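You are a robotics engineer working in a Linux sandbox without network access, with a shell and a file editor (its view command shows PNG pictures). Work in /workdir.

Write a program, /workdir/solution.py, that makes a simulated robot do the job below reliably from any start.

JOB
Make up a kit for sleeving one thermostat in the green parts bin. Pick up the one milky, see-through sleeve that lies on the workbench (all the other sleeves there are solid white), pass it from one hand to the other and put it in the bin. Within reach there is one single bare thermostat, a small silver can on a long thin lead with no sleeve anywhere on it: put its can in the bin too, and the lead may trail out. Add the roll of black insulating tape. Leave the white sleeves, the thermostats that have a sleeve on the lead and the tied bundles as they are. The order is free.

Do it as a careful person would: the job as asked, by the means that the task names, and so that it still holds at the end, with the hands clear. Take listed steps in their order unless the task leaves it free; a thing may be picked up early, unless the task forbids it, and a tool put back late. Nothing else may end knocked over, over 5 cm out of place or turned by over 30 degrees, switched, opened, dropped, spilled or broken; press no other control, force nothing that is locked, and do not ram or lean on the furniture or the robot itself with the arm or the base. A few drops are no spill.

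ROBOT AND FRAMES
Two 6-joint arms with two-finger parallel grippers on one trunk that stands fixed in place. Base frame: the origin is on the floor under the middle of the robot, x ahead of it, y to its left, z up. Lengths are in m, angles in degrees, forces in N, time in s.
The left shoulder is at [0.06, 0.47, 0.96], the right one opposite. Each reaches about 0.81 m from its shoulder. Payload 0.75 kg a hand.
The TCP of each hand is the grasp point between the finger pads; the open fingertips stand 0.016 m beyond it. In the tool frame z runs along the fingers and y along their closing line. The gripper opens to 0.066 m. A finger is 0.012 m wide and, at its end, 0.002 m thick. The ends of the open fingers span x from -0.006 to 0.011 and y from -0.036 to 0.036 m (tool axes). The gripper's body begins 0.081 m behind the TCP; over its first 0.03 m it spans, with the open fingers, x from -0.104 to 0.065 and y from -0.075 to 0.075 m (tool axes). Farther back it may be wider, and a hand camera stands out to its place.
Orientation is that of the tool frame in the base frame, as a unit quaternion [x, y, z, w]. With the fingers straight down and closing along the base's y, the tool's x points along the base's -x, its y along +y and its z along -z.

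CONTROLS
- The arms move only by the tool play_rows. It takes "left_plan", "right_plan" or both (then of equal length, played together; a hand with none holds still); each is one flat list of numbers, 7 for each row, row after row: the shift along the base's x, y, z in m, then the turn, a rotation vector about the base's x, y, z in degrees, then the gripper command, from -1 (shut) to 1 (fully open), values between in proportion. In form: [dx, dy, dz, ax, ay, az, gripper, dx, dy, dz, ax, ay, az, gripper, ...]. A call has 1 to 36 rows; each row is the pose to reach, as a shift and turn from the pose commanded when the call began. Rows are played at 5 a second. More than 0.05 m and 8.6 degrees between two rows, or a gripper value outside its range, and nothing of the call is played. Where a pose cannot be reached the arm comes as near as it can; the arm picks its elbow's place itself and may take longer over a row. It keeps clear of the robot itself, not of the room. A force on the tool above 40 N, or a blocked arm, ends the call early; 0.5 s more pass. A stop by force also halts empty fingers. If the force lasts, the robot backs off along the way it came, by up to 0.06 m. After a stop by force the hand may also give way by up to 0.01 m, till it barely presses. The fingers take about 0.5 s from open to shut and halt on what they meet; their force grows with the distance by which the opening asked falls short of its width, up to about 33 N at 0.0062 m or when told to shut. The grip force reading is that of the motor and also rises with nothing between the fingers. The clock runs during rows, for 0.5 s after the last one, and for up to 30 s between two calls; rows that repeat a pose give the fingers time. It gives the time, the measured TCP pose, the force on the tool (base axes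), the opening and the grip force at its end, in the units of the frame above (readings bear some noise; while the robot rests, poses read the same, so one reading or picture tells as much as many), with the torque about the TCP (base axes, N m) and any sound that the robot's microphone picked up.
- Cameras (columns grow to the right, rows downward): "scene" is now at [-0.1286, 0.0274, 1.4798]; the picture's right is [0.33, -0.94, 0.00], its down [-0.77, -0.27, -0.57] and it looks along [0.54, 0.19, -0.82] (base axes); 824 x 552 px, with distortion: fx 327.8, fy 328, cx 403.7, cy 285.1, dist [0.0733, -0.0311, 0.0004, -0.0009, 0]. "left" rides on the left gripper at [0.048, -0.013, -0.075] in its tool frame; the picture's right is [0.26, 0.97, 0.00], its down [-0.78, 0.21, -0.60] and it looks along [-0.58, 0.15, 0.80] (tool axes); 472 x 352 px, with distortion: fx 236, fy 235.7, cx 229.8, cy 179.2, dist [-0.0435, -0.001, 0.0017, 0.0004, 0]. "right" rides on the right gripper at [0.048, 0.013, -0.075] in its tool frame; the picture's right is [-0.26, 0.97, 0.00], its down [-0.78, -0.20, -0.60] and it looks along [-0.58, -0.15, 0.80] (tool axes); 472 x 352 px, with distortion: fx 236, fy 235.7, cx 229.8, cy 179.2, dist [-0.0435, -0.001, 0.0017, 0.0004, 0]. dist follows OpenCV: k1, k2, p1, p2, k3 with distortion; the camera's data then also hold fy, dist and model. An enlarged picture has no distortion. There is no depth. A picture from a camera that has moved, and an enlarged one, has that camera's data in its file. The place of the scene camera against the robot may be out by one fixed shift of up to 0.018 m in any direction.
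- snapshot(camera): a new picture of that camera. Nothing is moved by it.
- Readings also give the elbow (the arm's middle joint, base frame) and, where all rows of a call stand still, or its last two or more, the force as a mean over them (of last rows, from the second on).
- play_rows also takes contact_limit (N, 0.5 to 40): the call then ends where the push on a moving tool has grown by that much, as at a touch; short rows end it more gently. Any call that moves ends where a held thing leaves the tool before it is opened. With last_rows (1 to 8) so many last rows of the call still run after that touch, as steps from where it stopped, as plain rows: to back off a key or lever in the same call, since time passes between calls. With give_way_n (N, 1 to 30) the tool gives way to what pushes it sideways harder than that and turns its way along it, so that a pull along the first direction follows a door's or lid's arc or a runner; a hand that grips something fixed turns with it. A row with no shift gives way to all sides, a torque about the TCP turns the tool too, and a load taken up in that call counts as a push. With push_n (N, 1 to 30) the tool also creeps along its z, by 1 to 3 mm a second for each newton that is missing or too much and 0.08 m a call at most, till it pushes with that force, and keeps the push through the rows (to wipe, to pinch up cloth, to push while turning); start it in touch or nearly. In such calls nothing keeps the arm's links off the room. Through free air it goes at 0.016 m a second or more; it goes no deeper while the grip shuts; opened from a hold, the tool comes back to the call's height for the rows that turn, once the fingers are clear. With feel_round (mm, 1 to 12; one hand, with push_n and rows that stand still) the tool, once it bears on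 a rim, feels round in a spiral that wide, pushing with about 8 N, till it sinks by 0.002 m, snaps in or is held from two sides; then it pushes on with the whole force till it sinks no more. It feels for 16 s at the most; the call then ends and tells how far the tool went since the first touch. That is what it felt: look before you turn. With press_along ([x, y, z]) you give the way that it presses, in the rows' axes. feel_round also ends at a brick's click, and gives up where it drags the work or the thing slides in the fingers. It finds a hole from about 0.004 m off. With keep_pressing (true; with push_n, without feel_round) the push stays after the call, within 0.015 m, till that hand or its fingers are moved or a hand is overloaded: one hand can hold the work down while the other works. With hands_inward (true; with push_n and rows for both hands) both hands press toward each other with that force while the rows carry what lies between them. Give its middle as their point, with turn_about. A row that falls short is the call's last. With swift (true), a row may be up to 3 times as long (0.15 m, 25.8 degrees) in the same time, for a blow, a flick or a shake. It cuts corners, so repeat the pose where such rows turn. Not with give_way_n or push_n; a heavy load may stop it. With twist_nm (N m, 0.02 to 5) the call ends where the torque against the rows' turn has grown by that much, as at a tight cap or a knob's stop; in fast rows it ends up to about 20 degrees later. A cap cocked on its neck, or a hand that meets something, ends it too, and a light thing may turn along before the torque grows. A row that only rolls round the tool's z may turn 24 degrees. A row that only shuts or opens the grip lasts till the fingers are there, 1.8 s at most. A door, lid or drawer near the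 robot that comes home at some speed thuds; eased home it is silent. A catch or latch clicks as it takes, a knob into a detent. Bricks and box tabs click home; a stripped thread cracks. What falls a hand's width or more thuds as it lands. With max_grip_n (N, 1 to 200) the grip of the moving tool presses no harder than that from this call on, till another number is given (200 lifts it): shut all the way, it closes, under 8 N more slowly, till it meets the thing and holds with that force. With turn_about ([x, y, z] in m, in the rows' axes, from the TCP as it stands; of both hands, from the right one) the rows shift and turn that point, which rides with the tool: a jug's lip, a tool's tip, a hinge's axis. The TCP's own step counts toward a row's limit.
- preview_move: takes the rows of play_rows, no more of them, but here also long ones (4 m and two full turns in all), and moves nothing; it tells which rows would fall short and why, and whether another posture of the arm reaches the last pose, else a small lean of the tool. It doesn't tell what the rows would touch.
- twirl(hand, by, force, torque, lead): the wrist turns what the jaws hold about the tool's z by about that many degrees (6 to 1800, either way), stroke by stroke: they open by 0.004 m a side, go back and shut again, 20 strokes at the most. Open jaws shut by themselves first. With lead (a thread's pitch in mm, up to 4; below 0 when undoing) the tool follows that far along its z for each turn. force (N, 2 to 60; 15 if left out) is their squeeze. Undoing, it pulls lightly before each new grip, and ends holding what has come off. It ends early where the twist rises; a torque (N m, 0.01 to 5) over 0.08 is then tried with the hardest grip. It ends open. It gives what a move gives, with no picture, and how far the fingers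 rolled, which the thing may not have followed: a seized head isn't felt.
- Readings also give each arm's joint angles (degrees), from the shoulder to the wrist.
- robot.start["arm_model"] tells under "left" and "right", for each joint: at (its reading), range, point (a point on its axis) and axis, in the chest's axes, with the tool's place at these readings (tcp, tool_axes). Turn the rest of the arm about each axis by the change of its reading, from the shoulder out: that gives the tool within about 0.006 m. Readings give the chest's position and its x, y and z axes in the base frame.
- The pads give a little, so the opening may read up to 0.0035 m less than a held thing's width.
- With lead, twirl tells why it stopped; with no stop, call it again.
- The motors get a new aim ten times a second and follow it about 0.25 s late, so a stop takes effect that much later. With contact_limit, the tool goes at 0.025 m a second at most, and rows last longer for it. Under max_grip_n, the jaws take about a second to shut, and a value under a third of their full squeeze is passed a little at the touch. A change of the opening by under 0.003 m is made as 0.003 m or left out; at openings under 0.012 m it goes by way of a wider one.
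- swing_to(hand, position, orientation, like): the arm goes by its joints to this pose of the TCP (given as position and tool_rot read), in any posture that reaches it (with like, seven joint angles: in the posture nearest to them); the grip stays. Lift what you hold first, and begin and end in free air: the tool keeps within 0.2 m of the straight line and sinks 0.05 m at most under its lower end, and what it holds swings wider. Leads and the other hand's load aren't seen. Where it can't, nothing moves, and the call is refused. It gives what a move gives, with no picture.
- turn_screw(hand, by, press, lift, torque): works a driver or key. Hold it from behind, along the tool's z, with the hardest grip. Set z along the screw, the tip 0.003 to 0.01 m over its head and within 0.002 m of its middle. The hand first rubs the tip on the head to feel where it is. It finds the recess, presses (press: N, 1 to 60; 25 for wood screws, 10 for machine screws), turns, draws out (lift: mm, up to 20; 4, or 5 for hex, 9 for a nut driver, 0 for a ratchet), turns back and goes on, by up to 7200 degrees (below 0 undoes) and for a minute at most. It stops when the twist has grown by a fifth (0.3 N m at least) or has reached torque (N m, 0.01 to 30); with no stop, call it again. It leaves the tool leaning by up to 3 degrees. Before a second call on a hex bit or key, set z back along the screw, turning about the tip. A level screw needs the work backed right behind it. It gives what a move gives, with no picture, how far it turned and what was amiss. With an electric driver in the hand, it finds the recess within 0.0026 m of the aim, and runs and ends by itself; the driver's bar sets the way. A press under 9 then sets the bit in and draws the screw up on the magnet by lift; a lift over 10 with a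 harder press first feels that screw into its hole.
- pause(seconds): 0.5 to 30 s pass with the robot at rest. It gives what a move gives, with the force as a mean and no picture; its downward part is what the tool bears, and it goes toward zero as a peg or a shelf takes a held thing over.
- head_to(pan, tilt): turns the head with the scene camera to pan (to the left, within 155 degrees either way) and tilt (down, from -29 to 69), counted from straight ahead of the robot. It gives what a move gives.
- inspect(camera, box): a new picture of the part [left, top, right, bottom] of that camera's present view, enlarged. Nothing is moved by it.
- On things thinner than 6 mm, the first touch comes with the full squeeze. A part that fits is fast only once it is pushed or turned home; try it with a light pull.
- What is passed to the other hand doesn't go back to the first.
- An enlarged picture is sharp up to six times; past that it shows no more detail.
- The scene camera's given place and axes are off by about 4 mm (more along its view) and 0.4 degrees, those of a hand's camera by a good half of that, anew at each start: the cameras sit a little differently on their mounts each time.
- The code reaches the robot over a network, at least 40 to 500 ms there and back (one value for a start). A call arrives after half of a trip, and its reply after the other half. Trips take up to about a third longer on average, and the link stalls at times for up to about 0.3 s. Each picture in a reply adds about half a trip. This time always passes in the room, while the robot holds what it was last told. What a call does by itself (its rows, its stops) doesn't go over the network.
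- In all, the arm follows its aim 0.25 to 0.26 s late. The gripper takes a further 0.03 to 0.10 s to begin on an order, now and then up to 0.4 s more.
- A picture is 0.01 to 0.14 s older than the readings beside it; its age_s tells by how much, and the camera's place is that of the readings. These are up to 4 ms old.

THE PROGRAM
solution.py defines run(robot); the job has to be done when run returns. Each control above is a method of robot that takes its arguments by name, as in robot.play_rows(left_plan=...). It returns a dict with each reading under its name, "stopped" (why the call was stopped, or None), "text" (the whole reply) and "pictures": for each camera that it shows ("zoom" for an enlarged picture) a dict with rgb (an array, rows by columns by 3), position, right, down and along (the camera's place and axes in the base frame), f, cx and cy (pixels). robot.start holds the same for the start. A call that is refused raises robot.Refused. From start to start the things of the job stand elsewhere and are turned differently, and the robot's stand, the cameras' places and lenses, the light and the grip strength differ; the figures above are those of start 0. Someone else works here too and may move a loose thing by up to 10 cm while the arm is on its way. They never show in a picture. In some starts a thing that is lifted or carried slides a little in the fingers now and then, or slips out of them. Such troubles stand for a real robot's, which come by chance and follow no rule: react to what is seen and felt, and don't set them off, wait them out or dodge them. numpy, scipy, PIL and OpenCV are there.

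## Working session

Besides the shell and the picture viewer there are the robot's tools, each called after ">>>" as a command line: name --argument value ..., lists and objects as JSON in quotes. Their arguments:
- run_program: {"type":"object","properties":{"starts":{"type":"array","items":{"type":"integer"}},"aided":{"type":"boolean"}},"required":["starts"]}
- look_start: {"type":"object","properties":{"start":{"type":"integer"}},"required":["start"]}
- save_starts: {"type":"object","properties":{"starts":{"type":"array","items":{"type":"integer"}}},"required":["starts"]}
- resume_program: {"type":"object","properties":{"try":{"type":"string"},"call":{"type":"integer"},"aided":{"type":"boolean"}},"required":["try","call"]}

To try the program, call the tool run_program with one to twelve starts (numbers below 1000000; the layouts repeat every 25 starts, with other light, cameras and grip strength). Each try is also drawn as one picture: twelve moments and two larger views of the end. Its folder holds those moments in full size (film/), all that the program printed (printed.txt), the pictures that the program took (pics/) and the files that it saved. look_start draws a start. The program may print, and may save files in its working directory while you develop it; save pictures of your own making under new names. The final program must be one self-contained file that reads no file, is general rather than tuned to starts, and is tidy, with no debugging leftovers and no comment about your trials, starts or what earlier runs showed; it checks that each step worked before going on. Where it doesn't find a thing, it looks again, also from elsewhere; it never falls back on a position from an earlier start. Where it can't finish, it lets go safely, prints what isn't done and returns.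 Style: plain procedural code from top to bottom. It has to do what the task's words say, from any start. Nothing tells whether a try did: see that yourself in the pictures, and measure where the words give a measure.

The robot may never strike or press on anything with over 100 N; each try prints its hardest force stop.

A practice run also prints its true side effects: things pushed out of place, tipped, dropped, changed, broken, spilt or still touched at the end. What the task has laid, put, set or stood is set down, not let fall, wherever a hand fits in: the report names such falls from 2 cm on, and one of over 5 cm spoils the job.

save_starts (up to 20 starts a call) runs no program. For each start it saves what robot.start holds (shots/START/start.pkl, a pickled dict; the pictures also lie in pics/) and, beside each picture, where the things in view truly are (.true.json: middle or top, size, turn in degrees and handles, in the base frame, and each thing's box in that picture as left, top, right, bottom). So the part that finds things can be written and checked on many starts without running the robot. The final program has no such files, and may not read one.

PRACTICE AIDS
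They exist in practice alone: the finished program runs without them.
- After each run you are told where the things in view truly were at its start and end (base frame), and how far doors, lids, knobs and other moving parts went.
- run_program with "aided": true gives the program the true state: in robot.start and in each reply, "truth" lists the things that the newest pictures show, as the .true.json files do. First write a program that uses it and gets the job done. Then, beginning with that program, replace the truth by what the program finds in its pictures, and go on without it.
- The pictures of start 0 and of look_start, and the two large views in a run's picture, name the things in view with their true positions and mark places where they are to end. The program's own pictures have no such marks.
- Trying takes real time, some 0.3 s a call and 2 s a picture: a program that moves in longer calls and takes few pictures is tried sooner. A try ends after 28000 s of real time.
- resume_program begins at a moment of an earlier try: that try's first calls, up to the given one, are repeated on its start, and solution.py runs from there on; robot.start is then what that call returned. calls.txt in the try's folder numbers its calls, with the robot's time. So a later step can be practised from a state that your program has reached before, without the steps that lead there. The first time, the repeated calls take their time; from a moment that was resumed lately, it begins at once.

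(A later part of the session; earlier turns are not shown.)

```bash
cd /workdir && sed -n 560,1100p solution.py
```

```text
def may_be_sleeve(chart, points):
    """Whether all that a chart shows along these points is broad enough for a sleeve, and ends with them."""
    cells = place_cell(points)
    peak, width, _ = cross_section(chart["bright"], cells, unit(np.gradient(cells, axis=0))[:, ::-1] * [1, -1])
    in_sight = sample(chart["usable"].astype(np.float32), cells) > 0.99
    amiss = in_sight & ((peak < 0.25) | (width < 0.0033))
    goes_on = sample(chart["bright"], place_cell(beyond_ends(points))).max(1).reshape(2, 5).min(1) > 0.2
    return amiss.sum() <= 0.3 * in_sight.sum() and not goes_on.any()


def find_sleeve(chart):
    """Points along the milky sleeve: as broad as the white ones, but dimmer, and with two free ends."""
    cells, normals = centre_lines(chart["bright"], chart["usable"], 1.8)
    if len(cells) < 50:
        return None
    peak, width, free = cross_section(chart["bright"], cells, normals)
    broad = free & (peak > 0.3) & (width > 0.0033) & (width < 0.007)
    if broad.sum() < 50:
        return None
    shade = sample(top_view(chart["view"], BENCH + SLEEVE_RADIUS)[0].mean(2), cells)
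    white = broad & (shade > 0.9 * np.percentile(shade[broad], 90))
    shade, peak = shade / np.median(shade[white]), peak / np.median(peak[white])
    milky = broad & (shade < 0.82) & (peak > 0.33) & (peak < 1.2) & within_reach(cell_place(cells, BENCH))
    if milky.sum() < 40:
        return None
    cells, normals = np.vstack([cells[milky]] * 2), np.vstack([normals[milky], -normals[milky]])
    lengthwise = np.linspace(-0.5, 0.5, 41)[:, None] * SLEEVE_LENGTH
    bow = SLEEVE_BOW * (2 * lengthwise / SLEEVE_LENGTH) ** 2
    tangents = normals[:, ::-1] * [1, -1]
    arcs = cells[:, None] + (lengthwise * tangents[:, None] + bow * normals[:, None]) / CELL
    gaps, nearest = cKDTree(cells).query(arcs)
    dimness = 1.5 - np.median(np.tile(shade[milky], 2)[nearest], 1)
    for best in np.argsort(-dimness * np.exp(-gaps ** 2 / 8).sum(1))[:60]:
        if np.mean(gaps[best] < 2.5) < 0.6:
            continue
        local = (cells - cells[best]) @ np.column_stack([tangents[best], normals[best]]) * CELL
        local = local[cKDTree(arcs[best]).query(cells)[0] < 4]
        slid = lengthwise + np.linspace(-0.015, 0.015, 31)[:, None, None]
        sideways = np.polyval(np.polyfit(local[:, 0], local[:, 1], 2), slid)
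        curves = cells[best] + (slid * tangents[best] + sideways * normals[best]) / CELL
        cover = np.minimum(sample(chart["bright"], curves), 0.5).sum(1)
        points = cell_place(curves[np.argmax(cover)], BENCH + SLEEVE_RADIUS)
        ends_seen = sample(chart["usable"].astype(np.float32), place_cell(beyond_ends(points))).mean() > 0.45
        if ends_seen and all(may_be_sleeve(other, points) for other in (chart, *chart["others"])):
            return points
    return None


def follow(bright, tree, normals, start, heading):
    """The line cells met on the way from a start, going straight through crossings."""
    cells, path = tree.data, [start]
    while len(path) < 250:
        near = np.array(tree.query_ball_point(cells[path[-1]], 25))
        offsets = cells[near] - cells[path[-1]]
        ahead, aside = offsets @ heading, np.abs(offsets @ [heading[1], -heading[0]])
        askew = np.abs(normals[near] @ heading)
        between = sample(bright, cells[path[-1]] + np.linspace(0, 1, 12)[:, None] * offsets[:, None])
        fits = (ahead > 2) & (aside < 1.2 + 0.3 * ahead) & (askew < 0.55) & (np.sort(between)[:, 2] > 0.15)
        if not fits.any():
            break
        path.append(near[np.argmin(np.where(fits, ahead + 3 * aside + 10 * askew, np.inf))])
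        tangent = normals[path[-1], ::-1] * [1, -1]
        heading = unit(heading + 0.7 * tangent * np.sign(tangent @ heading))


def resample(points, step):
    """Points at even steps along a path."""
    way = np.concatenate([[0], np.cumsum(np.linalg.norm(np.diff(points, axis=0), axis=1))])
    return np.column_stack([np.interp(np.arange(0, way[-1] + 1e-9, step), way, column) for column in points.T])


def fit_can(view, middle, heading, leeway):
    """Fit the can's box to a picture's edges, near a middle and a level heading of its lead.

    Returns the share of the box's edges that show, its middle, its axes (lead, across, up) and its size.
    """
    shade = np.log(blur(view["rgb"].mean(2), 0.9) + 10)
    slopes = np.dstack(np.gradient(shade)[::-1])
    signs = np.array([(a, b) for a in (-1, 1) for b in (-1, 1)])
    fits = []
    for size in (CAN_SIZE, CAN_SIZE[[0, 2, 1]]):
        centre = np.array([*middle[:2], BENCH + size[2] / 2])
        axes = np.column_stack([heading, np.cross(UP, heading), UP])
        for spread, swings in ((leeway, np.arange(-24, 25, 8)), (0.002, np.arange(-6, 7, 2))):
            steps = np.linspace(-spread, spread, 2 * int(spread / 0.0012) + 3)
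            centres = centre + np.array(corners(steps, steps, [0]))
            results = []
            for turned in turn(np.outer(swings, UP)) @ axes:
                eye = (view["place"] - centre) @ turned
                ends = []
                for along in range(3):
                    others = [axis for axis in range(3) if axis != along]
                    for sign in signs[np.any(signs * eye[others] > size[others] / 2, 1)]:
                        ends.append(np.insert(np.tile(sign, (5, 1)).astype(float), along, np.linspace(-0.7, 0.7, 5), 1))
                pixels = project(view, centres[:, None, None] + (np.array(ends) * size / 2) @ turned.T)
                tangents = unit(pixels[:, :, -1:] - pixels[:, :, :1])
                slope = sample(slopes, pixels.reshape(len(centres), -1, 2)).reshape(pixels.shape)
                across = np.abs(slope[..., 0] * tangents[..., 1] - slope[..., 1] * tangents[..., 0])
                strength = np.maximum(across - np.abs(np.sum(slope * tangents, -1)), 0)
                shares = np.mean(strength / (strength + 0.025), (1, 2))
                results.append((shares.max(), centres[shares.argmax()], turned))
            share, centre, axes = max(results, key=lambda result: result[0])
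        fits.append((share, centre, axes, size))
    return max(fits, key=lambda fit: fit[0])


def leads_with_cans(chart):
    """The thin lines that end in something of a can's size.

    Each is given by its points from that end on, the share of it that is thin, whether
    there is a sleeve on it, and the share of the can's surroundings that is taken up.
    """
    bright = chart["bright"]
    cells, normals = centre_lines(bright, chart["usable"], 1.2)
    if len(cells) == 0:
        return []
    peak, width, free = cross_section(bright, cells, normals)
    thin = free & (peak > 0.3) & (width < 0.0034)
    sleeved = free & (width > 0.0038)
    tree = cKDTree(cells)
    smooth = blur(bright, 0.8)
    marked = ((np.hypot(*np.gradient(smooth)) > 0.04) | (np.abs(smooth) > 0.15)).astype(np.float32)
    block = np.array(corners(range(8, 20, 2), (-8, -6, 6, 8), [0]), float)[:, :2]
    leads, visited = [], np.zeros(len(cells), bool)
    for seed in np.flatnonzero(thin & within_reach(cell_place(cells, BENCH))):
        if visited[seed]:
            continue
        tangent = normals[seed, ::-1] * [1, -1]
        chain = np.concatenate([follow(bright, tree, normals, seed, -tangent)[::-1],
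                                follow(bright, tree, normals, seed, tangent)[1:]])
        visited[np.concatenate(tree.query_ball_point(cells[chain], 2.5)).astype(int)] = True
        for ends in (chain[thin[chain]], chain[thin[chain]][::-1]):
            if len(ends) < 8 or np.linalg.norm(cells[ends[0]] - cells[ends[4]]) > 30:
                continue
            outward = unit(cells[ends[0]] - cells[ends[4]])
            ahead = sample(marked, cells[ends[0]] + block @ [outward, [outward[1], -outward[0]]]).mean()
            around = sample(marked, cells[ends[0]] + 12 * outward + 30 * circle(40)).mean()
            if ahead > 0.6 and around < 0.45 and within_reach(cell_place(cells[ends[0]], BENCH)):
                path = follow(bright, tree, normals, ends[0], -outward)
                leads.append((cell_place(resample(cells[path], 1.0), BENCH), thin[path].mean(),
                              np.convolve(sleeved[path], np.ones(10)).max() >= 8, around))
    return leads


def find_thermostat(chart):
    """The bare thermostat's can (middle, axes, size) and the first part of its lead; None if it isn't seen."""
    view, best, best_score = chart["view"], None, 90.0
    others = [lead[0] for other in chart["others"] for lead, _, sleeved, _ in leads_with_cans(other) if sleeved]
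    for lead, thin, sleeved, around in leads_with_cans(chart):
        if sleeved or len(lead) < 120 or thin < 0.5 or any(np.linalg.norm(lead[0] - end) < 0.02 for end in others):
            continue
        heading = unit(lead[15] - lead[0])
        start = lead[0] + (view["place"] - lead[0]) * CAN_SIZE[2] / 2 / (view["place"][2] - BENCH)
        share, *can = fit_can(view, start - 0.01 * heading, heading, 0.012)
        score = min(len(lead), 250) * thin * (share - around / 2)
        if share > 0.4 and score > best_score:
            best, best_score = (*can, lead), score
    return best


def line_evidence(view, points):
    """How much each point looks like part of a bright line in a hand's picture (0 to 1), and if it is in sight."""
    grey = view["rgb"].mean(2)
    ridge = blur(grey, 1.0) / (cv2.medianBlur(grey.astype(np.uint8), 31) + 5.0) - 1
    pixels = project(view, points)
    return np.clip(sample(ridge, pixels) / 0.6, 0, 1), sample(view["usable"].astype(np.float32), pixels) > 0.99


def floor_picture(view, bin_pose):
    """The bin's floor in a hand's picture, cell by cell, as log colours against its own green; and where it shows."""
    xs, ys = (np.arange(-half, half, CELL) for half in FLOOR_HALF)
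    points = np.reshape(corners(xs, ys, [BIN_FLOOR + 0.003]), (len(xs), len(ys), 3))
    pixels = project(view, bin_pose[0] + points @ bin_pose[1].T)
    rgb, usable = sample(blur(view["rgb"], 0.7), pixels), sample(view["usable"].astype(np.float32), pixels) > 0.99
    green = usable & (green_share(rgb) > 0.2)
    colours = np.log(rgb + 15)
    return colours - (np.median(colours[green], 0) if green.any() else 0), usable


def newly_covered(before, after, breadth):
    """The floor's cells that are covered by something new, less green than the floor nearby and so broad."""
    beyond = np.maximum(after[0] - cv2.dilate(before[0], disc(7)), cv2.erode(before[0], disc(7)) - after[0])
    greenness = np.where(after[1], after[0][..., 1] - after[0][..., ::2].max(2), 0)
    dull = cv2.morphologyEx(greenness, cv2.MORPH_BLACKHAT, disc(51)) > 0.15
    changed, size = (beyond.max(2) > 0.15) & dull & before[1] & after[1], round(breadth / CELL)
    return solid_parts(changed, size, size)


# ---------------------------------------------------------------- moving the arms

def read_pose(job, hand):
    reading = job["reading"]
    return np.array(reading[hand + "_position"]), Rotation.from_quat(reading[hand + "_tool_rot"]).as_matrix()


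def opening_of(job, hand):
    return job["reading"][hand + "_opening"]


def holds(job, hand):
    """Whether the hand has its load. A lead is too thin to show in the opening."""
    load = job[hand]["load"]
    return load is not None and (load["dangles"] or opening_of(job, hand) > 0.0006)


def true_pose(hand, error, joints):
    """Where on the map the tool is when its joints read so."""
    return nudged(forward(hand, joints + error[:6]), error[6:])


def tool_now(job, hand):
    """Where on the map the tool is by the latest readings."""
    return true_pose(hand, job[hand]["error"], inverse(hand, *read_pose(job, hand)))


def joints_for(job, hand, place, axes):
    """The joint readings at which the tool has this pose on the map."""
    error = job[hand]["error"]
    return inverse(hand, place - error[6:9], turn(-error[9:]) @ axes) - error[:6]


def command_for(hand, joints, way):
    """The pose to command so that the soft joints, moving this way, come to rest at these angles."""
    place, axes = forward(hand, joints)
    out = np.linalg.norm((place - HAND * axes[:, 2] - SHOULDER[hand])[:2]) / 0.55
    friction = np.array([0.15, 0.47 + 0.7 * out, 0.4, 0.12, 0.2, 0.17])
    sag = np.array([0, 1.72 * out, 0.28, 0, 0.15 * np.hypot(axes[0, 2], axes[1, 2]), 0])
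    return forward(hand, joints + way * friction - sag)


def take_bearings(job, hand):
    """Start the arm's bookkeeping afresh from where it rests."""
    joints = inverse(hand, *read_pose(job, hand))
    job[hand].update(joints=joints, way=np.zeros(6), trim=np.zeros(6), command=command_for(hand, joints, np.zeros(6)))


def track_through(hand, stops, step):
    """Joint angles at small steps (m, and as many times 200 degrees) through these stops, with a soft start."""
    track = []
    for start, end in zip(stops, stops[1:]):
        poses = [forward(hand, joints) for joints in np.linspace(start, end, 9)]
        longest = max(max(np.linalg.norm(b[0] - a[0]), np.linalg.norm(turn_vector(b[1] @ a[1].T)) / 200)
                      for a, b in zip(poses, poses[1:]))
        track += list(np.linspace(start, end, int(8 * longest / step) + 2)[1:])
    return [stops[0] + part * (track[0] - stops[0]) for part in (0.15, 0.45)] + track


def move(job, routes, step=0.022, touching=False):
    """Take each hand through its list of joint angles and let it settle; False if it was stopped."""
    tracks = {hand: track_through(hand, [job[hand]["joints"], *route], step) for hand, route in routes.items()}
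    count = max(len(track) for track in tracks.values()) + 3
    for first in range(0, count, 36):
        plans = {}
        for hand, track in tracks.items():
            arm, rows = job[hand], []
            origin = arm["command"]
            for row in range(first, min(first + 36, count)):
                joints = track[min(row, len(track) - 1)]
                change = joints - arm["joints"]
                arm.update(joints=joints, way=np.where(np.abs(change) > 0.03, np.sign(change), arm["way"]))
                change = change_between(arm["command"], nudged(command_for(hand, joints, arm["way"]), arm["trim"]))
                size = max(1, np.linalg.norm(change[:3]) / 0.045, np.linalg.norm(change[3:]) / 8)
                arm["command"] = nudged(arm["command"], change / size)
                rows += [*change_between(origin, arm["command"]), arm["grip"]]
            plans[hand + "_plan"] = [float(value) for value in rows]
        job["reading"] = job["robot"].play_rows(**plans)
        if job["reading"]["stopped"]:
            for hand in tracks:
                take_bearings(job, hand)
                if f"({hand} hand): the held thing left" in job["reading"]["stopped"]:
                    job[hand]["load"] = None
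            return False
    for hand in tracks:
        wanted, got = forward(hand, job[hand]["joints"]), read_pose(job, hand)
        if not touching:
            job[hand]["trim"] += 0.6 * change_between(got, wanted)
    return True


def move_to(job, hand, *poses, step=0.022, touching=False):
    return move(job, {hand: [joints_for(job, hand, *pose) for pose in poses]}, step, touching)


def set_grip(job, hand, opening, most_force=200):
    """Open or shut the fingers, and give the opening that they come to."""
    job[hand]["grip"] = float(np.clip(2 * opening / FULL_OPENING - 1, -1, 1))
    rows = ([0.0] * 6 + [job[hand]["grip"]]) * 3
    job["reading"] = job["robot"].play_rows(**{hand + "_plan": rows}, max_grip_n=most_force)
    return opening_of(job, hand)


def look(job, hand):
    """Take the hand's picture and correct the hand's place by it. Returns the view, placed on the map."""
    arm = job[hand]
    given = as_view(job["robot"].snapshot(camera=hand)["pictures"][hand])
    read = read_pose(job, hand)
    joints = inverse(hand, *read)

    def placed():
        tool = true_pose(hand, arm["error"], joints)
        rotation = tool[1] @ read[1].T
        view = dict(given, place=tool[0] + rotation @ (given["place"] - read[0]), axes=rotation @ given["axes"])
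        return tool, dict(view, usable=clear_of_fingers(view, tool, opening_of(job, hand)))

    tool, view = placed()
    slope = np.column_stack([change_between(tool, true_pose(hand, arm["error"] + step, joints))
                             for step in np.eye(12) * 0.001]) * 1000
    arm["doubt"] = arm["doubt"] + np.diag(DOUBT_PER_LOOK ** 2)
    doubt = slope @ arm["doubt"] @ slope.T
    change, doubt_left, lines, rim = match_to_map(view, tool[0], job["chart"], doubt)
    fits, misfits = lines.sum() + rim.sum(), np.sum(~lines) + np.sum(~rim)
    bin_amiss = np.sum(~rim) > 20 + 0.25 * len(rim)
    matched = not bin_amiss and (rim.sum() > min(80, 25 + 10 * np.sum(~rim)) or fits > max(60, 0.8 * misfits))
    if matched:
        gain = arm["doubt"] @ slope.T @ np.linalg.inv(doubt)
        arm["error"] = arm["error"] + gain @ change
        arm["error"][6:] += change_between(true_pose(hand, arm["error"], joints), nudged(tool, change))
        arm["doubt"] = arm["doubt"] - gain @ (doubt - doubt_left) @ gain.T
    return dict(placed()[1], matched=matched, bin_amiss=bin_amiss)


# ---------------------------------------------------------------- planning

def along_edges(points, step=0.009):
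    """Points along the edges of the hull of these corners."""
    points = np.array(points, float)
    hull = ConvexHull(points)
    edges = {tuple(sorted(np.delete(face, k))) for i, face in enumerate(hull.simplices)
             for k, j in enumerate(hull.neighbors[i]) if hull.equations[i, :3] @ hull.equations[j, :3] < 0.9999}
    lines = [np.linspace(a, b, int(np.linalg.norm(a - b) / step) + 2)[1:-1] for a, b in points[np.array(list(edges))]]
    return np.vstack([points, *lines])


def hand_shape(hand, opening):
    """Points on the outside of the gripper, in the tool frame."""
    side = SIDE[hand]
    rail = (corners([-0.021, 0.021], [-0.076, 0.076], [-0.077, -0.1])
            + corners([-0.036, 0.036], [-0.015, 0.015], [-0.097]))
    profile = (-0.036, -0.085), (-0.104, -0.096), (-0.117, -0.122), (-0.077, -0.14), (-0.03, -0.137)
    bracket = [[x, y, z] for x, z in profile for y in (-0.021, 0.021)]
    camera = corners([0.03, 0.069], [side * 0.005, side * 0.026], [-0.075, -0.098])
    wrist = corners([-0.027, 0.027], [-0.027, 0.027], [-0.11, -0.225])
    fingers = [finger_corners(opening, -1), finger_corners(opening, 1)]
    return np.vstack([along_edges(part) for part in (rail, bracket, camera, wrist, *fingers)]).astype(np.float32)


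def bin_distances():
    """Distance to the bin's walls on a 2 mm grid over one half of it."""
    x, y, wall = BIN_LENGTH / 2, BIN_WIDTH / 2, 0.004
    boxes = [([-x, y - wall, 0], [x, y, BIN_HEIGHT]), ([x - wall, -y, 0], [x, y, BIN_HEIGHT]),
             ([x - 0.02, -y, 0.1], [x, y, 0.118]), ([-x - 0.003, -y, 0], [wall - x, y, BIN_FRONT]),
             ([-x, y - 0.013, 0], [wall - x, y, BIN_HEIGHT])]
    grid = np.ix_(np.arange(-85, 86) * 0.002, np.arange(65) * 0.002, np.arange(90) * 0.002)
    squares = [sum((axis - axis.clip(a, b)) ** 2 for axis, a, b in zip(grid, low, high)) for low, high in boxes]
    return np.sqrt(np.min(squares, 0)).astype(np.float32)


BIN_DISTANCES = bin_distances()


def carried(shape, place, axes):
    """A shape's points for one tool pose or a stack of them."""
    return shape @ np.swapaxes(axes, -1, -2) + place[..., None, :]


def make_load(points, grasp, pivots=False, tail=None):
    """A thing's points as they ride with the tool.

    A sleeve pivots between the fingertips. A can dangles on its lead, whose tail trails
    off toward a given point; its middle alone is given.
    """
    return {"points": (points - grasp[0]) @ grasp[1], "pivots": pivots, "dangles": tail is not None, "tail": tail}


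def load_points(load, pose):
    """Where a load is for one tool pose or a stack of them."""
    points = carried(load["points"], *pose)
    if not load["dangles"]:
        return points
    place = pose[0][..., None, :]
    middle = place + 0.96 * np.linalg.norm(load["points"]) * unit(unit(points - place) - CAN_DROOP * UP)
    return middle + corners(*np.outer(CAN_SWING, [-1, 1]))


def in_bin_frame(job, points):
    place, axes = job["chart"]["bin"]
    return (points - place) @ axes


def bin_gap(job, points):
    """The least distance of each set of points from the bin's walls."""
    local = in_bin_frame(job, points) / 0.002
    x, y, z = local[..., 0] + 85.5, np.abs(local[..., 1]) + 0.5, local[..., 2] + 0.5
    return BIN_DISTANCES[x.clip(0, 170).astype(int), y.clip(0, 64).astype(int), z.clip(0, 89).astype(int)].min(-1)


def short_of(value, least):
    """By how much a value falls short of the least that it should be."""
    return np.maximum(least - value, 0)


def overreach(job, hand, place, axes):
    """By how much (m) a pose is beyond the arm's reach or the range of its joints."""
    error = job[hand]["error"]
    wrist = place - error[6:9] - HAND * (turn(-error[9:]) @ axes)[..., 2] - SHOULDER[hand]
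    joints = joints_for(job, hand, place, axes)
    return (short_of(WRIST_REACH, np.linalg.norm(wrist, axis=-1))
            + 0.002 * (short_of(joints, JOINTS_LOW) + short_of(JOINTS_HIGH, joints)).sum(-1))


def leaning(forward_lean, left_lean, spin):
    """Tool axes: pointing down, spun about the vertical, then leant so that the fingers point ahead and left."""
    zero = 0 * spin
    return turn(np.stack([left_lean, -forward_lean, zero], -1)) @ turn(np.stack([zero, zero, spin], -1)) @ DOWN


def backed(pose, distance):
    """The pose drawn back along the fingers."""
    return pose[0] - distance * pose[1][..., 2], pose[1]


def raised(job, hand, pose, rise):
    """The pose lifted, and drawn toward the shoulder as far as the reach demands."""
    place = pose[0] + np.asarray(rise)[..., None] * UP
    wrist = place - job[hand]["error"][6:9] - HAND * pose[1][..., 2] - SHOULDER[hand]
    out = np.linalg.norm(wrist[..., :2], axis=-1, keepdims=True)
    reach = WRIST_REACH - 0.1 * np.clip(rise, 0, 0.14)[..., None]
    most = np.sqrt(np.maximum(reach ** 2 - wrist[..., 2:] ** 2, 0.01))
    return place - short_of(most, out) * wrist * [1, 1, 0] / out, pose[1]


def search(cost, bounds):
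    """The values within the bounds, followed by a spin, for which the cost is lowest; and that cost."""
    best = min((differential_evolution(cost, bounds + [(spin - 50, spin + 50)], vectorized=True, updating="deferred",
                                       seed=1, popsize=10, maxiter=120, tol=0, atol=0.0003, polish=False)
                for spin in (-135, -45, 45, 135)), key=lambda result: result.fun)
    return best.x, best.fun


def charge_for(fault):
    """The cost of being amiss by so much (m): above FEASIBLE, and steep."""
    return np.where(fault > 0, FEASIBLE + 5 * fault, 0)


def route_to(job, hand, goal, low):
    """The lowest route to a pose that keeps hand and load off the bin and the bench.

    Unless it is to be low, a long one runs above the height of the bin's rim.
    """
    arm = job[hand]
    shape = hand_shape(hand, opening_of(job, hand))
    start = true_pose(hand, arm["error"], arm["joints"])

    def room(pose):
        points = carried(shape, *pose)
        if holds(job, hand):
            points = np.vstack([points, load_points(arm["load"], pose)])
        return min(bin_gap(job, points), (points[:, 2].min() - BENCH) / 2)

    needed = min(0.018, room(start) - 0.002, room(goal) - 0.002)
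    lowest = 0 if low or np.linalg.norm((goal[0] - start[0])[:2]) < 0.1 else BIN_HEIGHT + 0.035
    for height in BENCH + np.arange(lowest, 0.3, 0.02):
        poses = [raised(job, hand, pose, height - pose[0][2]) for pose in (start, goal) if pose[0][2] < height]
        route = [joints_for(job, hand, *pose) for pose in poses + [goal]]
        track = track_through(hand, [arm["joints"], *route], 0.012)
        if all(room(true_pose(hand, arm["error"], joints)) >= needed for joints in track):
            break
    return route


def travel(job, hand, goal, low=False):
    """Go to a pose through free air; after a stop that cost no load, go on more slowly."""
    loaded = holds(job, hand)
    for step in (0.022, *RETRY_STEPS):
        if holds(job, hand) == loaded and move(job, {hand: route_to(job, hand, goal, low)}, step):
            return True
    return False


def clutter_map(job, spared, size, lead=()):
    """Heights of the things on the bench, a little enlarged, without what lies round the spared points or on a lead."""
    heights = job["chart"]["heights"].copy()
    for points, radius in ((spared, size), (lead, 0.003)):
        for point in points:
            cv2.circle(heights, tuple(int(n) for n in place_cell(point).round()), round(radius / CELL), 0, -1)
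    return cv2.dilate(heights, disc(7))


def grasp_fault(job, hand, pose, shape, clutter):
    """By how much (m) grasp poses are out of reach or too near the bin, and by how much they are crowded."""
    points = carried(shape, *pose)
    cells = place_cell(points).astype(int)
    heights = clutter[cells[..., 1].clip(0, MAP_SHAPE[0] - 1), cells[..., 0].clip(0, MAP_SHAPE[1] - 1)]
    crowding = np.where(heights > 0, short_of(points[..., 2] - BENCH, heights + 0.003), 0).max(-1)
    hover = backed(pose, HOVER)
    room = np.minimum(bin_gap(job, points), bin_gap(job, carried(shape, *hover)))
    fault = overreach(job, hand, *pose) + overreach(job, hand, *hover) + short_of(room, 0.008)
    return fault, crowding + short_of(room, 0.016)


def choose_grasp(job, hand, spots, closings, height, opening, clutter, most_lean, most_tilt=12):
    """The best grasp at one of these spots, each with its level closing line; None if all are faulty.

    The tool may lean about that line, and tilt across it. Its lowest corner is at this height.
    """
    leans, tilts = range(-most_lean, most_lean + 1, 4), range(-most_tilt, most_tilt + 1, 6)
    index, lean, tilt = np.transpose(corners(range(len(spots)), leans, tilts))
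    closing, spot = closings[index], spots[index]
    ahead = np.cross(closing, -UP)
    upright = np.stack([ahead, closing, np.cross(ahead, closing)], -1)
    axes = turn(ahead * tilt[:, None]) @ turn(closing * lean[:, None]) @ upright
    shape = hand_shape(hand, opening)
    place = spot - axes @ [0.002, 0, TIP]
    rise = BENCH + height - carried(shape, place, axes)[..., 2].min(-1)
    place = place + axes[..., 2] * (rise / axes[:, 2, 2])[:, None]
    fault, crowding = grasp_fault(job, hand, (place, axes), shape, clutter)
    spin = joints_for(job, hand, place, axes)[:, 5]
    cost = charge_for(fault) + 2 * crowding + 0.0002 * np.abs(lean) + 0.001 * np.abs(tilt) + 0.00002 * np.abs(spin)
    best = np.argmin(cost)
    return ((place[best], axes[best]), cost[best]) if cost[best] < FEASIBLE else None


def plan_placing(job, hand, load, width, joints, most_lean=RELEASE_LEAN):
    """The pose in the bin at which a load comes lowest, and its cost; None if there is none.

    The hand's body is wider than the bin, so this is a search. It spares turning from these
    joint angles. A load that pivots or dangles is taken a little lower than the floor. A lead's
    tail has to leave between the fingertips, or it would stay hooked round one of them; for other
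    loads the fingers' lean is bounded, for the same reason.
    """
    shape = hand_shape(hand, width + RELEASE)
    middle, axes = job["chart"]["bin"]
    give = GIVE if load["pivots"] or load["dangles"] else 0.0
    pivoted = dict(load, points=load["points"] @ turn([0, 30 * load["pivots"], 0]).T)

    def pose_of(x):
        return middle + x[:3].T @ axes.T, leaning(*x[3:])
```

```bash
cd /workdir && sed -n 1100,1640p solution.py
```

```text
    def over_floor(points):
        local = in_bin_frame(job, points)
        cells = ((local[..., :2] + FLOOR_HALF) / CELL).astype(int).clip(0, np.subtract(job["contents"].shape, 1))
        return (local[..., 2] - BIN_FLOOR - job["contents"][cells[..., 0], cells[..., 1]]).min(-1)

    def cost(x):
        pose = pose_of(x)
        body, held = carried(shape, *pose), load_points(load, pose)
        spread = np.abs(in_bin_frame(job, np.concatenate([held, load_points(pivoted, pose)], -2))).max(-2)
        fault = (overreach(job, hand, *pose) + short_of(over_floor(body), 0.002) + short_of(over_floor(held), -give)
                 + short_of(FLOOR_HALF - 0.011, spread[:, :2]).sum(-1))
        room = bin_gap(job, body)
        for rise in (0.02, 0.045, 0.08, 0.12):
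            way_in, way_out = raised(job, hand, pose, rise), raised(job, hand, backed(pose, WITHDRAWAL), rise - 0.02)
            room = np.min([room, bin_gap(job, carried(shape, *way_in)), bin_gap(job, carried(shape, *way_out))], 0)
            fault += short_of(bin_gap(job, load_points(load, way_in)), 0.003 if load["dangles"] else 0.01)
        heights = held[..., 2] - BENCH
        drawback = (heights.mean(-1) + heights.min(-1)) / 2 + 0.5 * short_of(room, 0.016)
        drawback += 0.00004 * np.abs(joints_for(job, hand, *pose)[:, 5] - joints[5])
        if load["pivots"]:
            drawback += short_of(0.045, heights.max(-1))
        if load["dangles"]:
            tail, closing = unit(load["tail"] - pose[0]), pose[1][:, :, 1]
            drawback += 0.06 * np.abs(np.sum(tail * closing, -1)) + 0.03 * np.abs(closing[:, 2])
            fault += 0.001 * short_of(65, np.abs(x[5]))
        else:
            fault += 0.1 * short_of(-pose[1][:, 2, 2], np.cos(np.radians(most_lean)))
        return drawback + charge_for(fault + short_of(room, 0.008) + 0.2 * short_of(room, 0.001) * (BIN_HEIGHT - x[2]))

    values, least = search(cost, PLACINGS)
    return (pose_of(values), least) if least < FEASIBLE else None


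def plan_pass(job, sleeve):
    """Poses of both hands, higher than the bin's rim, for passing the sleeve (given in the left tool's frame)."""
    sleeve = sleeve if np.linalg.norm(sleeve[0]) < np.linalg.norm(sleeve[-1]) else sleeve[::-1]
    spot, inward = sleeve[-9], unit(sleeve[-12] - sleeve[-6])
    shapes = {hand: hand_shape(hand, PASS_OPENING) for hand in SIDE}
    wanted = job["chart"]["bin"][0] + [-0.11, 0.13, BIN_HEIGHT + 0.02]
    plans = []
    for side in (-1, 1):
        across = unit(np.cross(inward, np.cross([0, side, 0], inward)))
        fingers = unit(across + 0.25 * inward)
        toward = unit(inward - (inward @ fingers) * fingers)
        taker = np.column_stack([toward, np.cross(fingers, toward), fingers])

        def poses_of(x):
            place, axes = wanted + x[:3].T, leaning(*x[3:])
            return {"left": (place, axes), "right": (place + axes @ (spot - taker @ [0.002, 0, 0.006]), axes @ taker)}

        def cost(x):
            poses, fault = poses_of(x), 0
            for hand, pose in poses.items():
                for station in (pose, backed(pose, 0.06)):
                    points = carried(shapes[hand], *station)
                    fault = fault + (overreach(job, hand, *station) + short_of(bin_gap(job, points), 0.025)
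                                     + short_of(points[..., 2].min(-1), BENCH + BIN_HEIGHT + 0.012))
                fault = fault + 0.1 * short_of(SIDE[hand] * pose[1][:, 1, 2], 0.35)
            return 0.4 * np.linalg.norm(x[:3], axis=0) + charge_for(fault)

        values, least = search(cost, [(-0.08, 0.08), (-0.15, 0.1), (0, 0.15), (-30, 50), (-75, -15)])
        plans.append((least, side, poses_of(values)))
    least, _, poses = min(plans)
    return poses if least < FEASIBLE else None


def plan_peep(job):
    """A pose from which the right hand's camera sees the bin's floor past the fingers."""
    middle, axes = job["chart"]["bin"]
    target, shape = middle + axes @ [-0.04, 0, 0], hand_shape("right", FULL_OPENING)

    def pose_of(x):
        tool = leaning(*x[3:])
        return middle + x[:3].T @ axes.T - tool @ RIGHT_CAMERA, tool

    def cost(x):
        pose = pose_of(x)
        eye = pose[0] + pose[1] @ RIGHT_CAMERA
        aside = np.linalg.norm(unit(target - eye) - pose[1] @ RIGHT_CLEAR_SIGHT, axis=-1)
        fault = overreach(job, "right", *pose) + short_of(bin_gap(job, carried(shape, *pose)), 0.04)
        return 0.1 * aside + 0.3 * np.linalg.norm((target - eye)[:, :2], axis=-1) + charge_for(fault)

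    return pose_of(search(cost, [(-0.25, 0), (-0.15, 0.05), (0.28, 0.33), (-10, 50), (-10, 50)])[0])


def plan_drawing(job, grasp, shape, thermostat, clutter):
    """The pose to which to draw the can so that its lead lies free and in easy reach; None if it won't gain."""
    middle, axes = thermostat[:2]
    shifts = np.array(corners(np.arange(-0.22, 0.001, 0.01), np.arange(-0.06, 0.091, 0.01), [0])) @ axes.T
    patch = np.array(corners(np.arange(-0.025, LEAD_PINCH + 0.025, 0.005), np.arange(-0.035, 0.036, 0.005), [0]))
    crowded = sample(clutter, place_cell(middle + shifts[:, None] + patch @ axes.T)) > 0
    poses = grasp[0] + shifts, np.tile(grasp[1], (len(shifts), 1, 1))
    fault, crowding = grasp_fault(job, "left", poses, shape, clutter)
    pinches, lengths = middle + shifts + LEAD_PINCH * axes[:, 0], np.linalg.norm(shifts, axis=1)
    cost = (charge_for(fault + short_of(middle[0] + shifts[:, 0], BENCH_EDGE + 0.05))
            + 2 * crowding + 0.5 * crowded.mean(1) + 0.1 * lengths
            + short_of(0.58, np.linalg.norm((pinches - SHOULDER["left"])[:, :2], axis=1))
            + short_of(in_bin_frame(job, pinches)[:, 1], BIN_WIDTH / 2 + 0.095))
    best = np.argmin(cost)
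    return (grasp[0] + shifts[best], grasp[1]) if cost[best] < FEASIBLE and lengths[best] > 0.025 else None


# ---------------------------------------------------------------- looking over the bench

def zoom_on(job, point, focal=1700):
    """An enlarged picture of the head camera round a point."""
    overview = job["overview"]
    half = np.array(overview["rgb"].shape[1::-1]) * overview["focal"][0] / focal / 2
    middle = np.clip(project(overview, point), half, overview["rgb"].shape[1::-1] - half)
    box = [int(n) for n in (*(middle - half), *(middle + half))]
    return as_view(job["robot"].inspect(camera="scene", box=box)["pictures"]["zoom"])


def park(job, hands=("left", "right")):
    """Take the hands up and out to the sides, clear of the work and of the head camera's view."""
    for step in (0.028, *RETRY_STEPS):
        routes = {}
        for hand in hands:
            now = true_pose(hand, job[hand]["error"], job[hand]["joints"])
            if np.linalg.norm(now[0] - PARKED[hand]) > 0.05:
                rises = np.arange(0.04, BENCH + 0.26 - now[0][2], 0.04)
                routes[hand] = [joints_for(job, hand, *raised(job, hand, now, rise)) for rise in rises]
                routes[hand].append(inverse(hand, PARKED[hand], DOWN))
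        if not routes or move(job, routes, step):
            return True
    return False


def survey(job, head_poses=HEAD_POSES):
    """Map the bench with the hands out of the way; False if the bin isn't seen from any head pose."""
    trailing = [hand for hand in SIDE if holds(job, hand) and job[hand]["load"]["dangles"]]
    for hand in trailing:
        travel(job, hand, raised(job, hand, job[hand]["rest"], LEAD_PINCH + 0.03))
    park(job, [hand for hand in SIDE if hand not in trailing])
    for pan, tilt in head_poses:
        if job["head"] != (pan, tilt):
            job["reading"], job["head"] = job["robot"].head_to(pan=pan, tilt=tilt), (pan, tilt)
            job["overview"] = as_view(job["robot"].snapshot(camera="scene")["pictures"]["scene"])
        tiles = [zoom_on(job, np.array([x, y, BENCH])) for x, y in TILE_MIDDLES]
        chart = make_chart(stitch(tiles), job["chart"] and job["chart"]["lift"])
        if chart is not None:
            job["chart"] = chart
            return True
    return False


def bin_stands_at(job, pose):
    """Map the bench anew; True if the bin still has this pose."""
    return survey(job) and np.all(np.abs(change_between(pose, job["chart"]["bin"])) < [0.003] * 3 + [1] * 3)


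def look_from(job, hand, offset, angles):
    """The hand's view from a place beside the bin, given with the tool's leans and spin."""
    set_grip(job, hand, FULL_OPENING)
    travel(job, hand, (job["chart"]["bin"][0] + offset, leaning(*np.array(angles, float))))
    return look(job, hand)


def calibrate(job, hand):
    """Find out where a hand truly is; True if two of its pictures fit the map."""
    job[hand].update(error=np.zeros(12), doubt=np.diag(FIRST_DOUBT ** 2))
    fitted = 0
    for offset, angles in LOOKOUTS[hand]:
        fitted += look_from(job, hand, offset, angles)["matched"]
        if fitted == 2:
            break
    return fitted == 2


def locate(job, finder):
    """What a finder makes of the map, or failing that of other views; None if it finds nothing."""
    found = finder(job["chart"])
    for head_pose in HEAD_POSES[1:] + HEAD_POSES[:1]:
        if found is None and survey(job, [head_pose]):
            found = finder(job["chart"])
    for hand in SIDE:
        if found is None:
            for offset, angles in LOOKOUTS[hand]:
                view = look_from(job, hand, offset, angles)
                found = finder(describe(view, job["chart"]["bin"], [job["chart"]])) if view["matched"] else None
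                if found is not None:
                    break
            park(job, [hand])
    return found


def peep(job):
    """The picture of the bin's floor as the right hand sees it from above, from one pose while the bin stays put."""
    for _ in range(3):
        bin_pose = job["chart"]["bin"]
        if job["peep"] is None or np.linalg.norm(job["peep"]["bin"] - bin_pose[0]) > 0.01:
            job["peep"] = {"bin": bin_pose[0], "pose": plan_peep(job)}
        park(job, ["left"])
        set_grip(job, "right", FULL_OPENING)
        travel(job, "right", job["peep"]["pose"])
        view = look(job, "right")
        if not view["bin_amiss"] or bin_stands_at(job, bin_pose):
            break
    return floor_picture(view, bin_pose)


# ---------------------------------------------------------------- taking, passing and setting down

def let_go(job, hand, opening):
    set_grip(job, hand, opening)
    job[hand]["load"] = None


def climb(job, hand, poses):
    """Go up through those of these poses that lie above the hand, and go on more slowly after a stop."""
    for step in (0.01, *RETRY_STEPS, *RETRY_STEPS):
        above = [pose for pose in poses[:-1] if pose[0][2] > tool_now(job, hand)[0][2] + 0.002]
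        if move_to(job, hand, *above, poses[-1], step=step):
            break


def withdraw(job, hand, pose, rise):
    """Draw the open fingers out from under what they have let go, and only then lift them."""
    way_out = [raised(job, hand, backed(pose, WITHDRAWAL), part) for part in np.linspace(0.008, rise, 5)]
    climb(job, hand, [raised(job, hand, pose, 0.006), *way_out])


def take(job, hand, grasp, opening, points, still_there, pivots=False, tail=None):
    """Go down to a grasp if its thing is still there, grip and lift; True if the hand then holds it.

    Where the hand's picture didn't show the thing but a new map has it at the same place, the map counts.
    For a sleeve or a lead the fingertips are pressed lightly on the bench.
    """
    press = 0.004 if pivots or tail is not None else 0.0
    confirmed = any(np.linalg.norm(grasp[0] - place) < 0.005 for place in job["doubted"])
    park(job, [other for other in SIDE if other != hand])
    set_grip(job, hand, opening)
    for distance in (HOVER, 0.04):
        if not travel(job, hand, backed(grasp, distance)):
            return False
        view = look(job, hand)
        if not confirmed and (view["bin_amiss"] or not still_there(view)):
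            job["doubted"].append(grasp[0])
            return False
    if not move_to(job, hand, backed(grasp, 0.02), (grasp[0] - press * UP, grasp[1]), step=0.008, touching=True):
        return False
    gripped = grasp[0] + (tool_now(job, hand)[0] - grasp[0]) * [1, 1, 0 if press else 1], grasp[1]
    set_grip(job, hand, 0)
    job[hand].update(load=make_load(points, gripped, pivots, tail), rest=grasp)
    if not holds(job, hand):
        let_go(job, hand, opening)
    climb(job, hand, [raised(job, hand, grasp, 0.05 if tail is None else LEAD_PINCH + 0.03)])
    return holds(job, hand)


def come_over_bin(job, hand, pose, bin_stayed):
    """Bring the load to a pose over the bin, looking on the way; True if the bin is where the map has it."""
    seen = bin_stayed
    for station in ((pose[0] + [-0.06, 0, 0.015], pose[1]), pose):
        if not (travel(job, hand, station) and holds(job, hand)):
            return False
        view = look(job, hand)
        seen = (seen or view["matched"]) and not view["bin_amiss"]
    return seen


def release(job, hand, pose, rise):
    """Let go and withdraw; True if the fingers then shut on nothing. What has stayed on them is held again."""
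    load, width = job[hand]["load"], opening_of(job, hand)
    if load["pivots"]:
        set_grip(job, hand, 0, LIGHT_GRIP)
    let_go(job, hand, width + RELEASE + 0.002)
    withdraw(job, hand, pose, rise)
    if not load["dangles"] and set_grip(job, hand, 0) > 0.0015:
        job[hand]["load"] = load
    return not holds(job, hand)


def set_down(job, hand):
    """Put what the hand holds in the bin; True if it was let go there."""
    arm, bin_stayed, lean = job[hand], False, RELEASE_LEAN
    for _ in range(4):
        plan = holds(job, hand) and plan_placing(job, hand, arm["load"], opening_of(job, hand), arm["joints"], lean)
        if not plan:
            break
        rise = BENCH + BIN_HEIGHT + 0.02 - load_points(arm["load"], plan[0])[:, 2].min()
        way_in = [raised(job, hand, plan[0], part) for part in np.linspace(rise, 0, 6)]
        if not come_over_bin(job, hand, way_in[0], bin_stayed):
            bin_stayed = holds(job, hand) and bin_stands_at(job, job["chart"]["bin"])
        elif move_to(job, hand, *way_in, step=0.012, touching=True) and holds(job, hand):
            if release(job, hand, plan[0], rise - 0.02):
                return True
            lean -= 7
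        else:
            climb(job, hand, way_in[::-1])
    return False


def lay_down(job, hand):
    """Put what the hand holds down on the bench, at its pose of rest."""
    rest = job[hand]["rest"]
    travel(job, hand, raised(job, hand, rest, 0.05), low=True)
    if holds(job, hand):
        move_to(job, hand, rest, step=0.008, touching=True)
        let_go(job, hand, opening_of(job, hand) + RELEASE + 0.005)
        withdraw(job, hand, rest, 0.03)


def grip_sleeve(job, goal):
    """Shut the right hand on the offered sleeve, at the depth where the fingers' taper holds it well."""
    depth, spare_depths = 0.0, [-0.009, 0.009]
    for _ in range(4):
        if not (move_to(job, "right", backed(goal, -depth), step=0.01) and holds(job, "left")):
            return False
        opening = set_grip(job, "right", 0)
        if 0.0015 < opening < 2 * SLEEVE_RADIUS:
            return True
        set_grip(job, "right", PASS_OPENING)
        if 0.0003 < opening <= 0.0015:
            depth -= (0.0025 - opening) / FINGER_TAPER
        elif opening <= 0.0003 and spare_depths:
            depth = spare_depths.pop(0)
        else:
            break
    return False


def pass_over(job):
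    """Hand the sleeve from the left to the right; True if the right hand then holds it."""
    poses = plan_pass(job, job["left"]["load"]["points"])
    if poses is None or not (travel(job, "left", poses["left"]) and holds(job, "left")):
        return False
    look(job, "left")
    sleeve = load_points(job["left"]["load"], tool_now(job, "left"))
    goal = nudged(poses["right"], change_between(poses["left"], tool_now(job, "left")), poses["left"][0])
    set_grip(job, "right", PASS_OPENING)
    if not (travel(job, "right", backed(goal, 0.06)) and holds(job, "left")):
        return False
    look(job, "right")
    if not (move_to(job, "right", backed(goal, 0.02), step=0.01) and grip_sleeve(job, goal)):
        move_to(job, "right", backed(goal, 0.06), step=0.012)
        park(job, ["right"])
        return False
    lowest = np.vstack([sleeve, carried(hand_shape("right", PASS_OPENING), *goal)])[:, 2].min()
    rest = goal[0] + (BENCH + 0.01 - lowest) * UP, goal[1]
    job["right"].update(load=make_load(sleeve, goal, pivots=True), rest=rest)
    let_go(job, "left", PASS_OPENING)
    move_to(job, "left", backed(poses["left"], 0.06), step=0.012)
    job["passed"] |= holds(job, "right")
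    park(job, ["left"])
    return holds(job, "right")


def best_taker(job, options, opening, width, points, clutter, height, most_lean):
    """Of several (hand, spots, closing lines), the hand and grasp that serve best for setting down."""
    plans = []
    for hand, spots, closings in options:
        found = choose_grasp(job, hand, spots, closings, height, opening, clutter, most_lean)
        if found:
            grasp, cost = found
            placing = plan_placing(job, hand, make_load(points, grasp), width, joints_for(job, hand, *grasp))
            if placing:
                plans.append((cost + placing[1], len(plans), hand, grasp))
    return min(plans)[2:] if plans else (None, None)


def fetch_sleeve(job, sleeve):
    """Take the sleeve near one end, pass it over and set it down. Once passed, it is the right hand's."""
    ends = np.array([5, 5, 35, 35])
    closings = np.cross(UP, unit(sleeve[ends + 2] - sleeve[ends - 2])) * np.array([[1], [-1], [1], [-1]])
    clutter = clutter_map(job, sleeve, 0.005)

    def still_there(view):
        evidence, in_sight = line_evidence(view, sleeve)
        goes_on = np.prod(line_evidence(view, beyond_ends(sleeve)), 0).max(1).reshape(2, 5).min(1)
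        return np.sum(evidence[in_sight] < 0.25) <= 0.3 * in_sight.sum() and goes_on.max() < 0.3

    for hand in ("right", "left") if job["passed"] else ("left",):
        found = choose_grasp(job, hand, sleeve[ends], closings, 0.0, SLEEVE_OPENING, clutter, 52, 30)
        if found is not None:
            return (take(job, hand, found[0], SLEEVE_OPENING, sleeve, still_there, pivots=True)
                    and (hand == "right" or pass_over(job)) and set_down(job, "right"))
    return False


def fetch_tape(job, top):
    """Take the roll by its wall and set it down."""
    outward = np.column_stack([circle(36), np.zeros(36)])
    points = top + np.vstack([TAPE_OUTER * outward[::3], TAPE_OUTER * outward[::3] - TAPE_HEIGHT * UP])
    sight = top - job["chart"]["view"]["place"]
    clutter = clutter_map(job, [top, top - sight * TAPE_HEIGHT / sight[2]], TAPE_OUTER + 0.004)
    spots = top + 0.0215 * outward - 0.006 * UP
    hand, grasp = best_taker(job, [(hand, spots, flip * outward) for hand in SIDE for flip in (1, -1)],
                             TAPE_OPENING, TAPE_OUTER - TAPE_INNER, points, clutter, 0.005, 24)

    def still_there(view):
        seen = find_tape(dict(job["chart"], view=view))
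        return seen is not None and np.linalg.norm(seen - top) < 0.005

    return (hand is not None and take(job, hand, grasp, TAPE_OPENING, points, still_there)
            and set_down(job, hand))


def can_shows(view, thermostat, least=0.35):
    """Whether a picture shows the can at the place where it was found."""
    middle, axes = thermostat[:2]
    return fit_can(view, middle, axes[:, 0], 0.004)[0] > least


def fetch_thermostat(job, thermostat):
    """Carry the thermostat by its lead, on which the can hangs down to the bin's floor.

    Where the lead is too far or among others, draw the can to a better place instead.
    """
    middle, axes, size, lead = thermostat
    can = middle + np.array(corners(*np.outer(size, [-0.5, 0.5]))) @ axes.T
    eye = job["chart"]["view"]["place"]
    clutter = clutter_map(job, np.vstack([on_plane(eye, can - eye, BENCH), can]), 0.009, lead)
    line = on_plane(eye, lead - eye, BENCH + LEAD_HEIGHT)
    far_enough = np.linalg.norm(line - middle, axis=1) > LEAD_PINCH
    index = np.clip(np.argmax(far_enough), 8, len(line) - 9)
    pinch, closing = line[index], np.cross(UP, unit(line[index + 8] - line[index - 8]))
    heading = np.cross(closing, UP)
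    sweep = np.array(corners(np.arange(-8, 9, 2), np.arange(-14, 15, 2), [0])) * CELL @ [heading, closing, UP]
    free = far_enough[index] and sample(clutter, place_cell(pinch + sweep)).max() == 0
    found = free and choose_grasp(job, "left", pinch[None], closing[None], 0.0, LEAD_OPENING, clutter, 24)
    if found:
        straight, tail = pinch[None] - LEAD_PINCH * heading, pinch + 0.4 * heading + 0.2 * UP
        taken = take(job, "left", found[0], LEAD_OPENING, straight, lambda view: lead_shows(view, line, index),
                     tail=tail)
        return taken and lifted(job, thermostat) and set_down(job, "left")
    opening, closings = size[1] + 0.02, np.outer([1, -1], axes[:, 1])
    found = choose_grasp(job, "left", np.array([middle] * 2), closings, 0.004, opening, clutter, 52)
    rest = found and plan_drawing(job, found[0], hand_shape("left", opening), thermostat, clutter)
    if rest and take(job, "left", found[0], opening, can, lambda view: can_shows(view, thermostat)):
        job["left"]["rest"] = rest
        lay_down(job, "left")
    return False


def lead_shows(view, line, index):
    """Whether a hand's picture shows the lead within a few millimetres of where it is to be pinched."""
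    part = line[max(index - 30, 0):index + 10:2]
    across = np.cross(UP, unit(part[-1] - part[0]))
    evidence, in_sight = line_evidence(view, part[:, None] + np.outer(np.linspace(-0.005, 0.005, 11), across))
    return np.sum((evidence * in_sight).max(1) > 0.25) >= 0.7 * in_sight.all(1).sum()


def lifted(job, thermostat):
    """Whether the can has left its place, as the head camera sees it; if not, the hand opens."""
    view = zoom_on(job, thermostat[0])
    if can_shows(dict(view, place=view["place"] + job["chart"]["lift"] * UP), thermostat, least=0.45):
        let_go(job, "left", LEAD_OPENING)
    return holds(job, "left")


# ---------------------------------------------------------------- the job

# Each thing's finder and fetcher, its height (m), and the least breadth (m) and area (m2) that it shows
# in the bin. The sleeve comes first, while the hand has the most room to set it down; the thermostat
# last, so that nothing has to be set down beside its trailing lead.
KIT = {"milky sleeve": (find_sleeve, fetch_sleeve, 2 * SLEEVE_RADIUS, 0.003, 0.00018),
       "tape": (find_tape, fetch_tape, TAPE_HEIGHT, 0.007, 0.0012),
       "bare thermostat": (find_thermostat, fetch_thermostat, CAN_SIZE[2], 0.011, 0.00025)}


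def new_job(robot):
    """All that is known of the room, the hands and the work so far."""
    job = {"robot": robot, "reading": robot.start, "head": None, "overview": None, "chart": None,
           "peep": None, "floor": None, "contents": np.zeros(np.ceil(2 * FLOOR_HALF / CELL).astype(int)),
           "doubted": [], "passed": False, "done": []}
    for hand in SIDE:
        job[hand] = {"grip": 1.0, "load": None, "rest": None, "error": np.zeros(12), "doubt": None}
        take_bearings(job, hand)
    return job


def empty_hands(job):
    """Lay down on the bench what a hand still holds, and open shut fingers."""
    for hand in SIDE:
        if holds(job, hand):
            lay_down(job, hand)
        if job[hand]["grip"] == -1:
            let_go(job, hand, LEAD_OPENING)


def add_to_kit(job, name):
    """Fetch a thing, anew after a mishap; True once it has left the bench and shows in the bin."""
    finder, fetch, height, breadth, least_area = KIT[name]
    for _ in range(MOST_TRIES):
        found = locate(job, finder)
        fetched = found is not None and fetch(job, found)
        empty_hands(job)
        mapped = survey(job)
        if fetched or not mapped or finder(job["chart"]) is None:
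            before, job["floor"] = job["floor"], peep(job)
            covered = newly_covered(before, job["floor"], breadth)
            if covered.sum() * CELL ** 2 > least_area:
                job["contents"] = np.maximum(job["contents"], height * cv2.dilate(covered, disc(21)))
                return True
        if found is None or not mapped:
            break
    return False


def get_ready(job):
    """Map the bench, find out where the hands truly are and see the empty bin; anew if the bin is moved meanwhile."""
    for _ in range(3):
        if survey(job):
            bin_pose = job["chart"]["bin"]
            if calibrate(job, "left") and park(job) and calibrate(job, "right"):
                job["floor"] = peep(job)
                if bin_stands_at(job, bin_pose):
                    return True
    return False


def make_up_kit(job):
    """Fetch one thing after the other, and then once more what is still missing."""
    if get_ready(job):
        for name in [*KIT, *KIT]:
            if name not in job["done"] and add_to_kit(job, name):
                job["done"].append(name)


def run(robot):
    """Make up the kit, take the hands clear, and tell what isn't done."""
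    job = new_job(robot)
    try:
        make_up_kit(job)
    except robot.Refused as refusal:
        print("The robot refused a call:", refusal)
        for hand in SIDE:
            take_bearings(job, hand)
    empty_hands(job)
    park(job)
    for name in KIT:
        if name not in job["done"]:
            print(f"Not done: the {name} isn't known to be in the bin.")
    if not job["passed"]:
        print("Not done: the sleeve wasn't passed from one hand to the other.")
```

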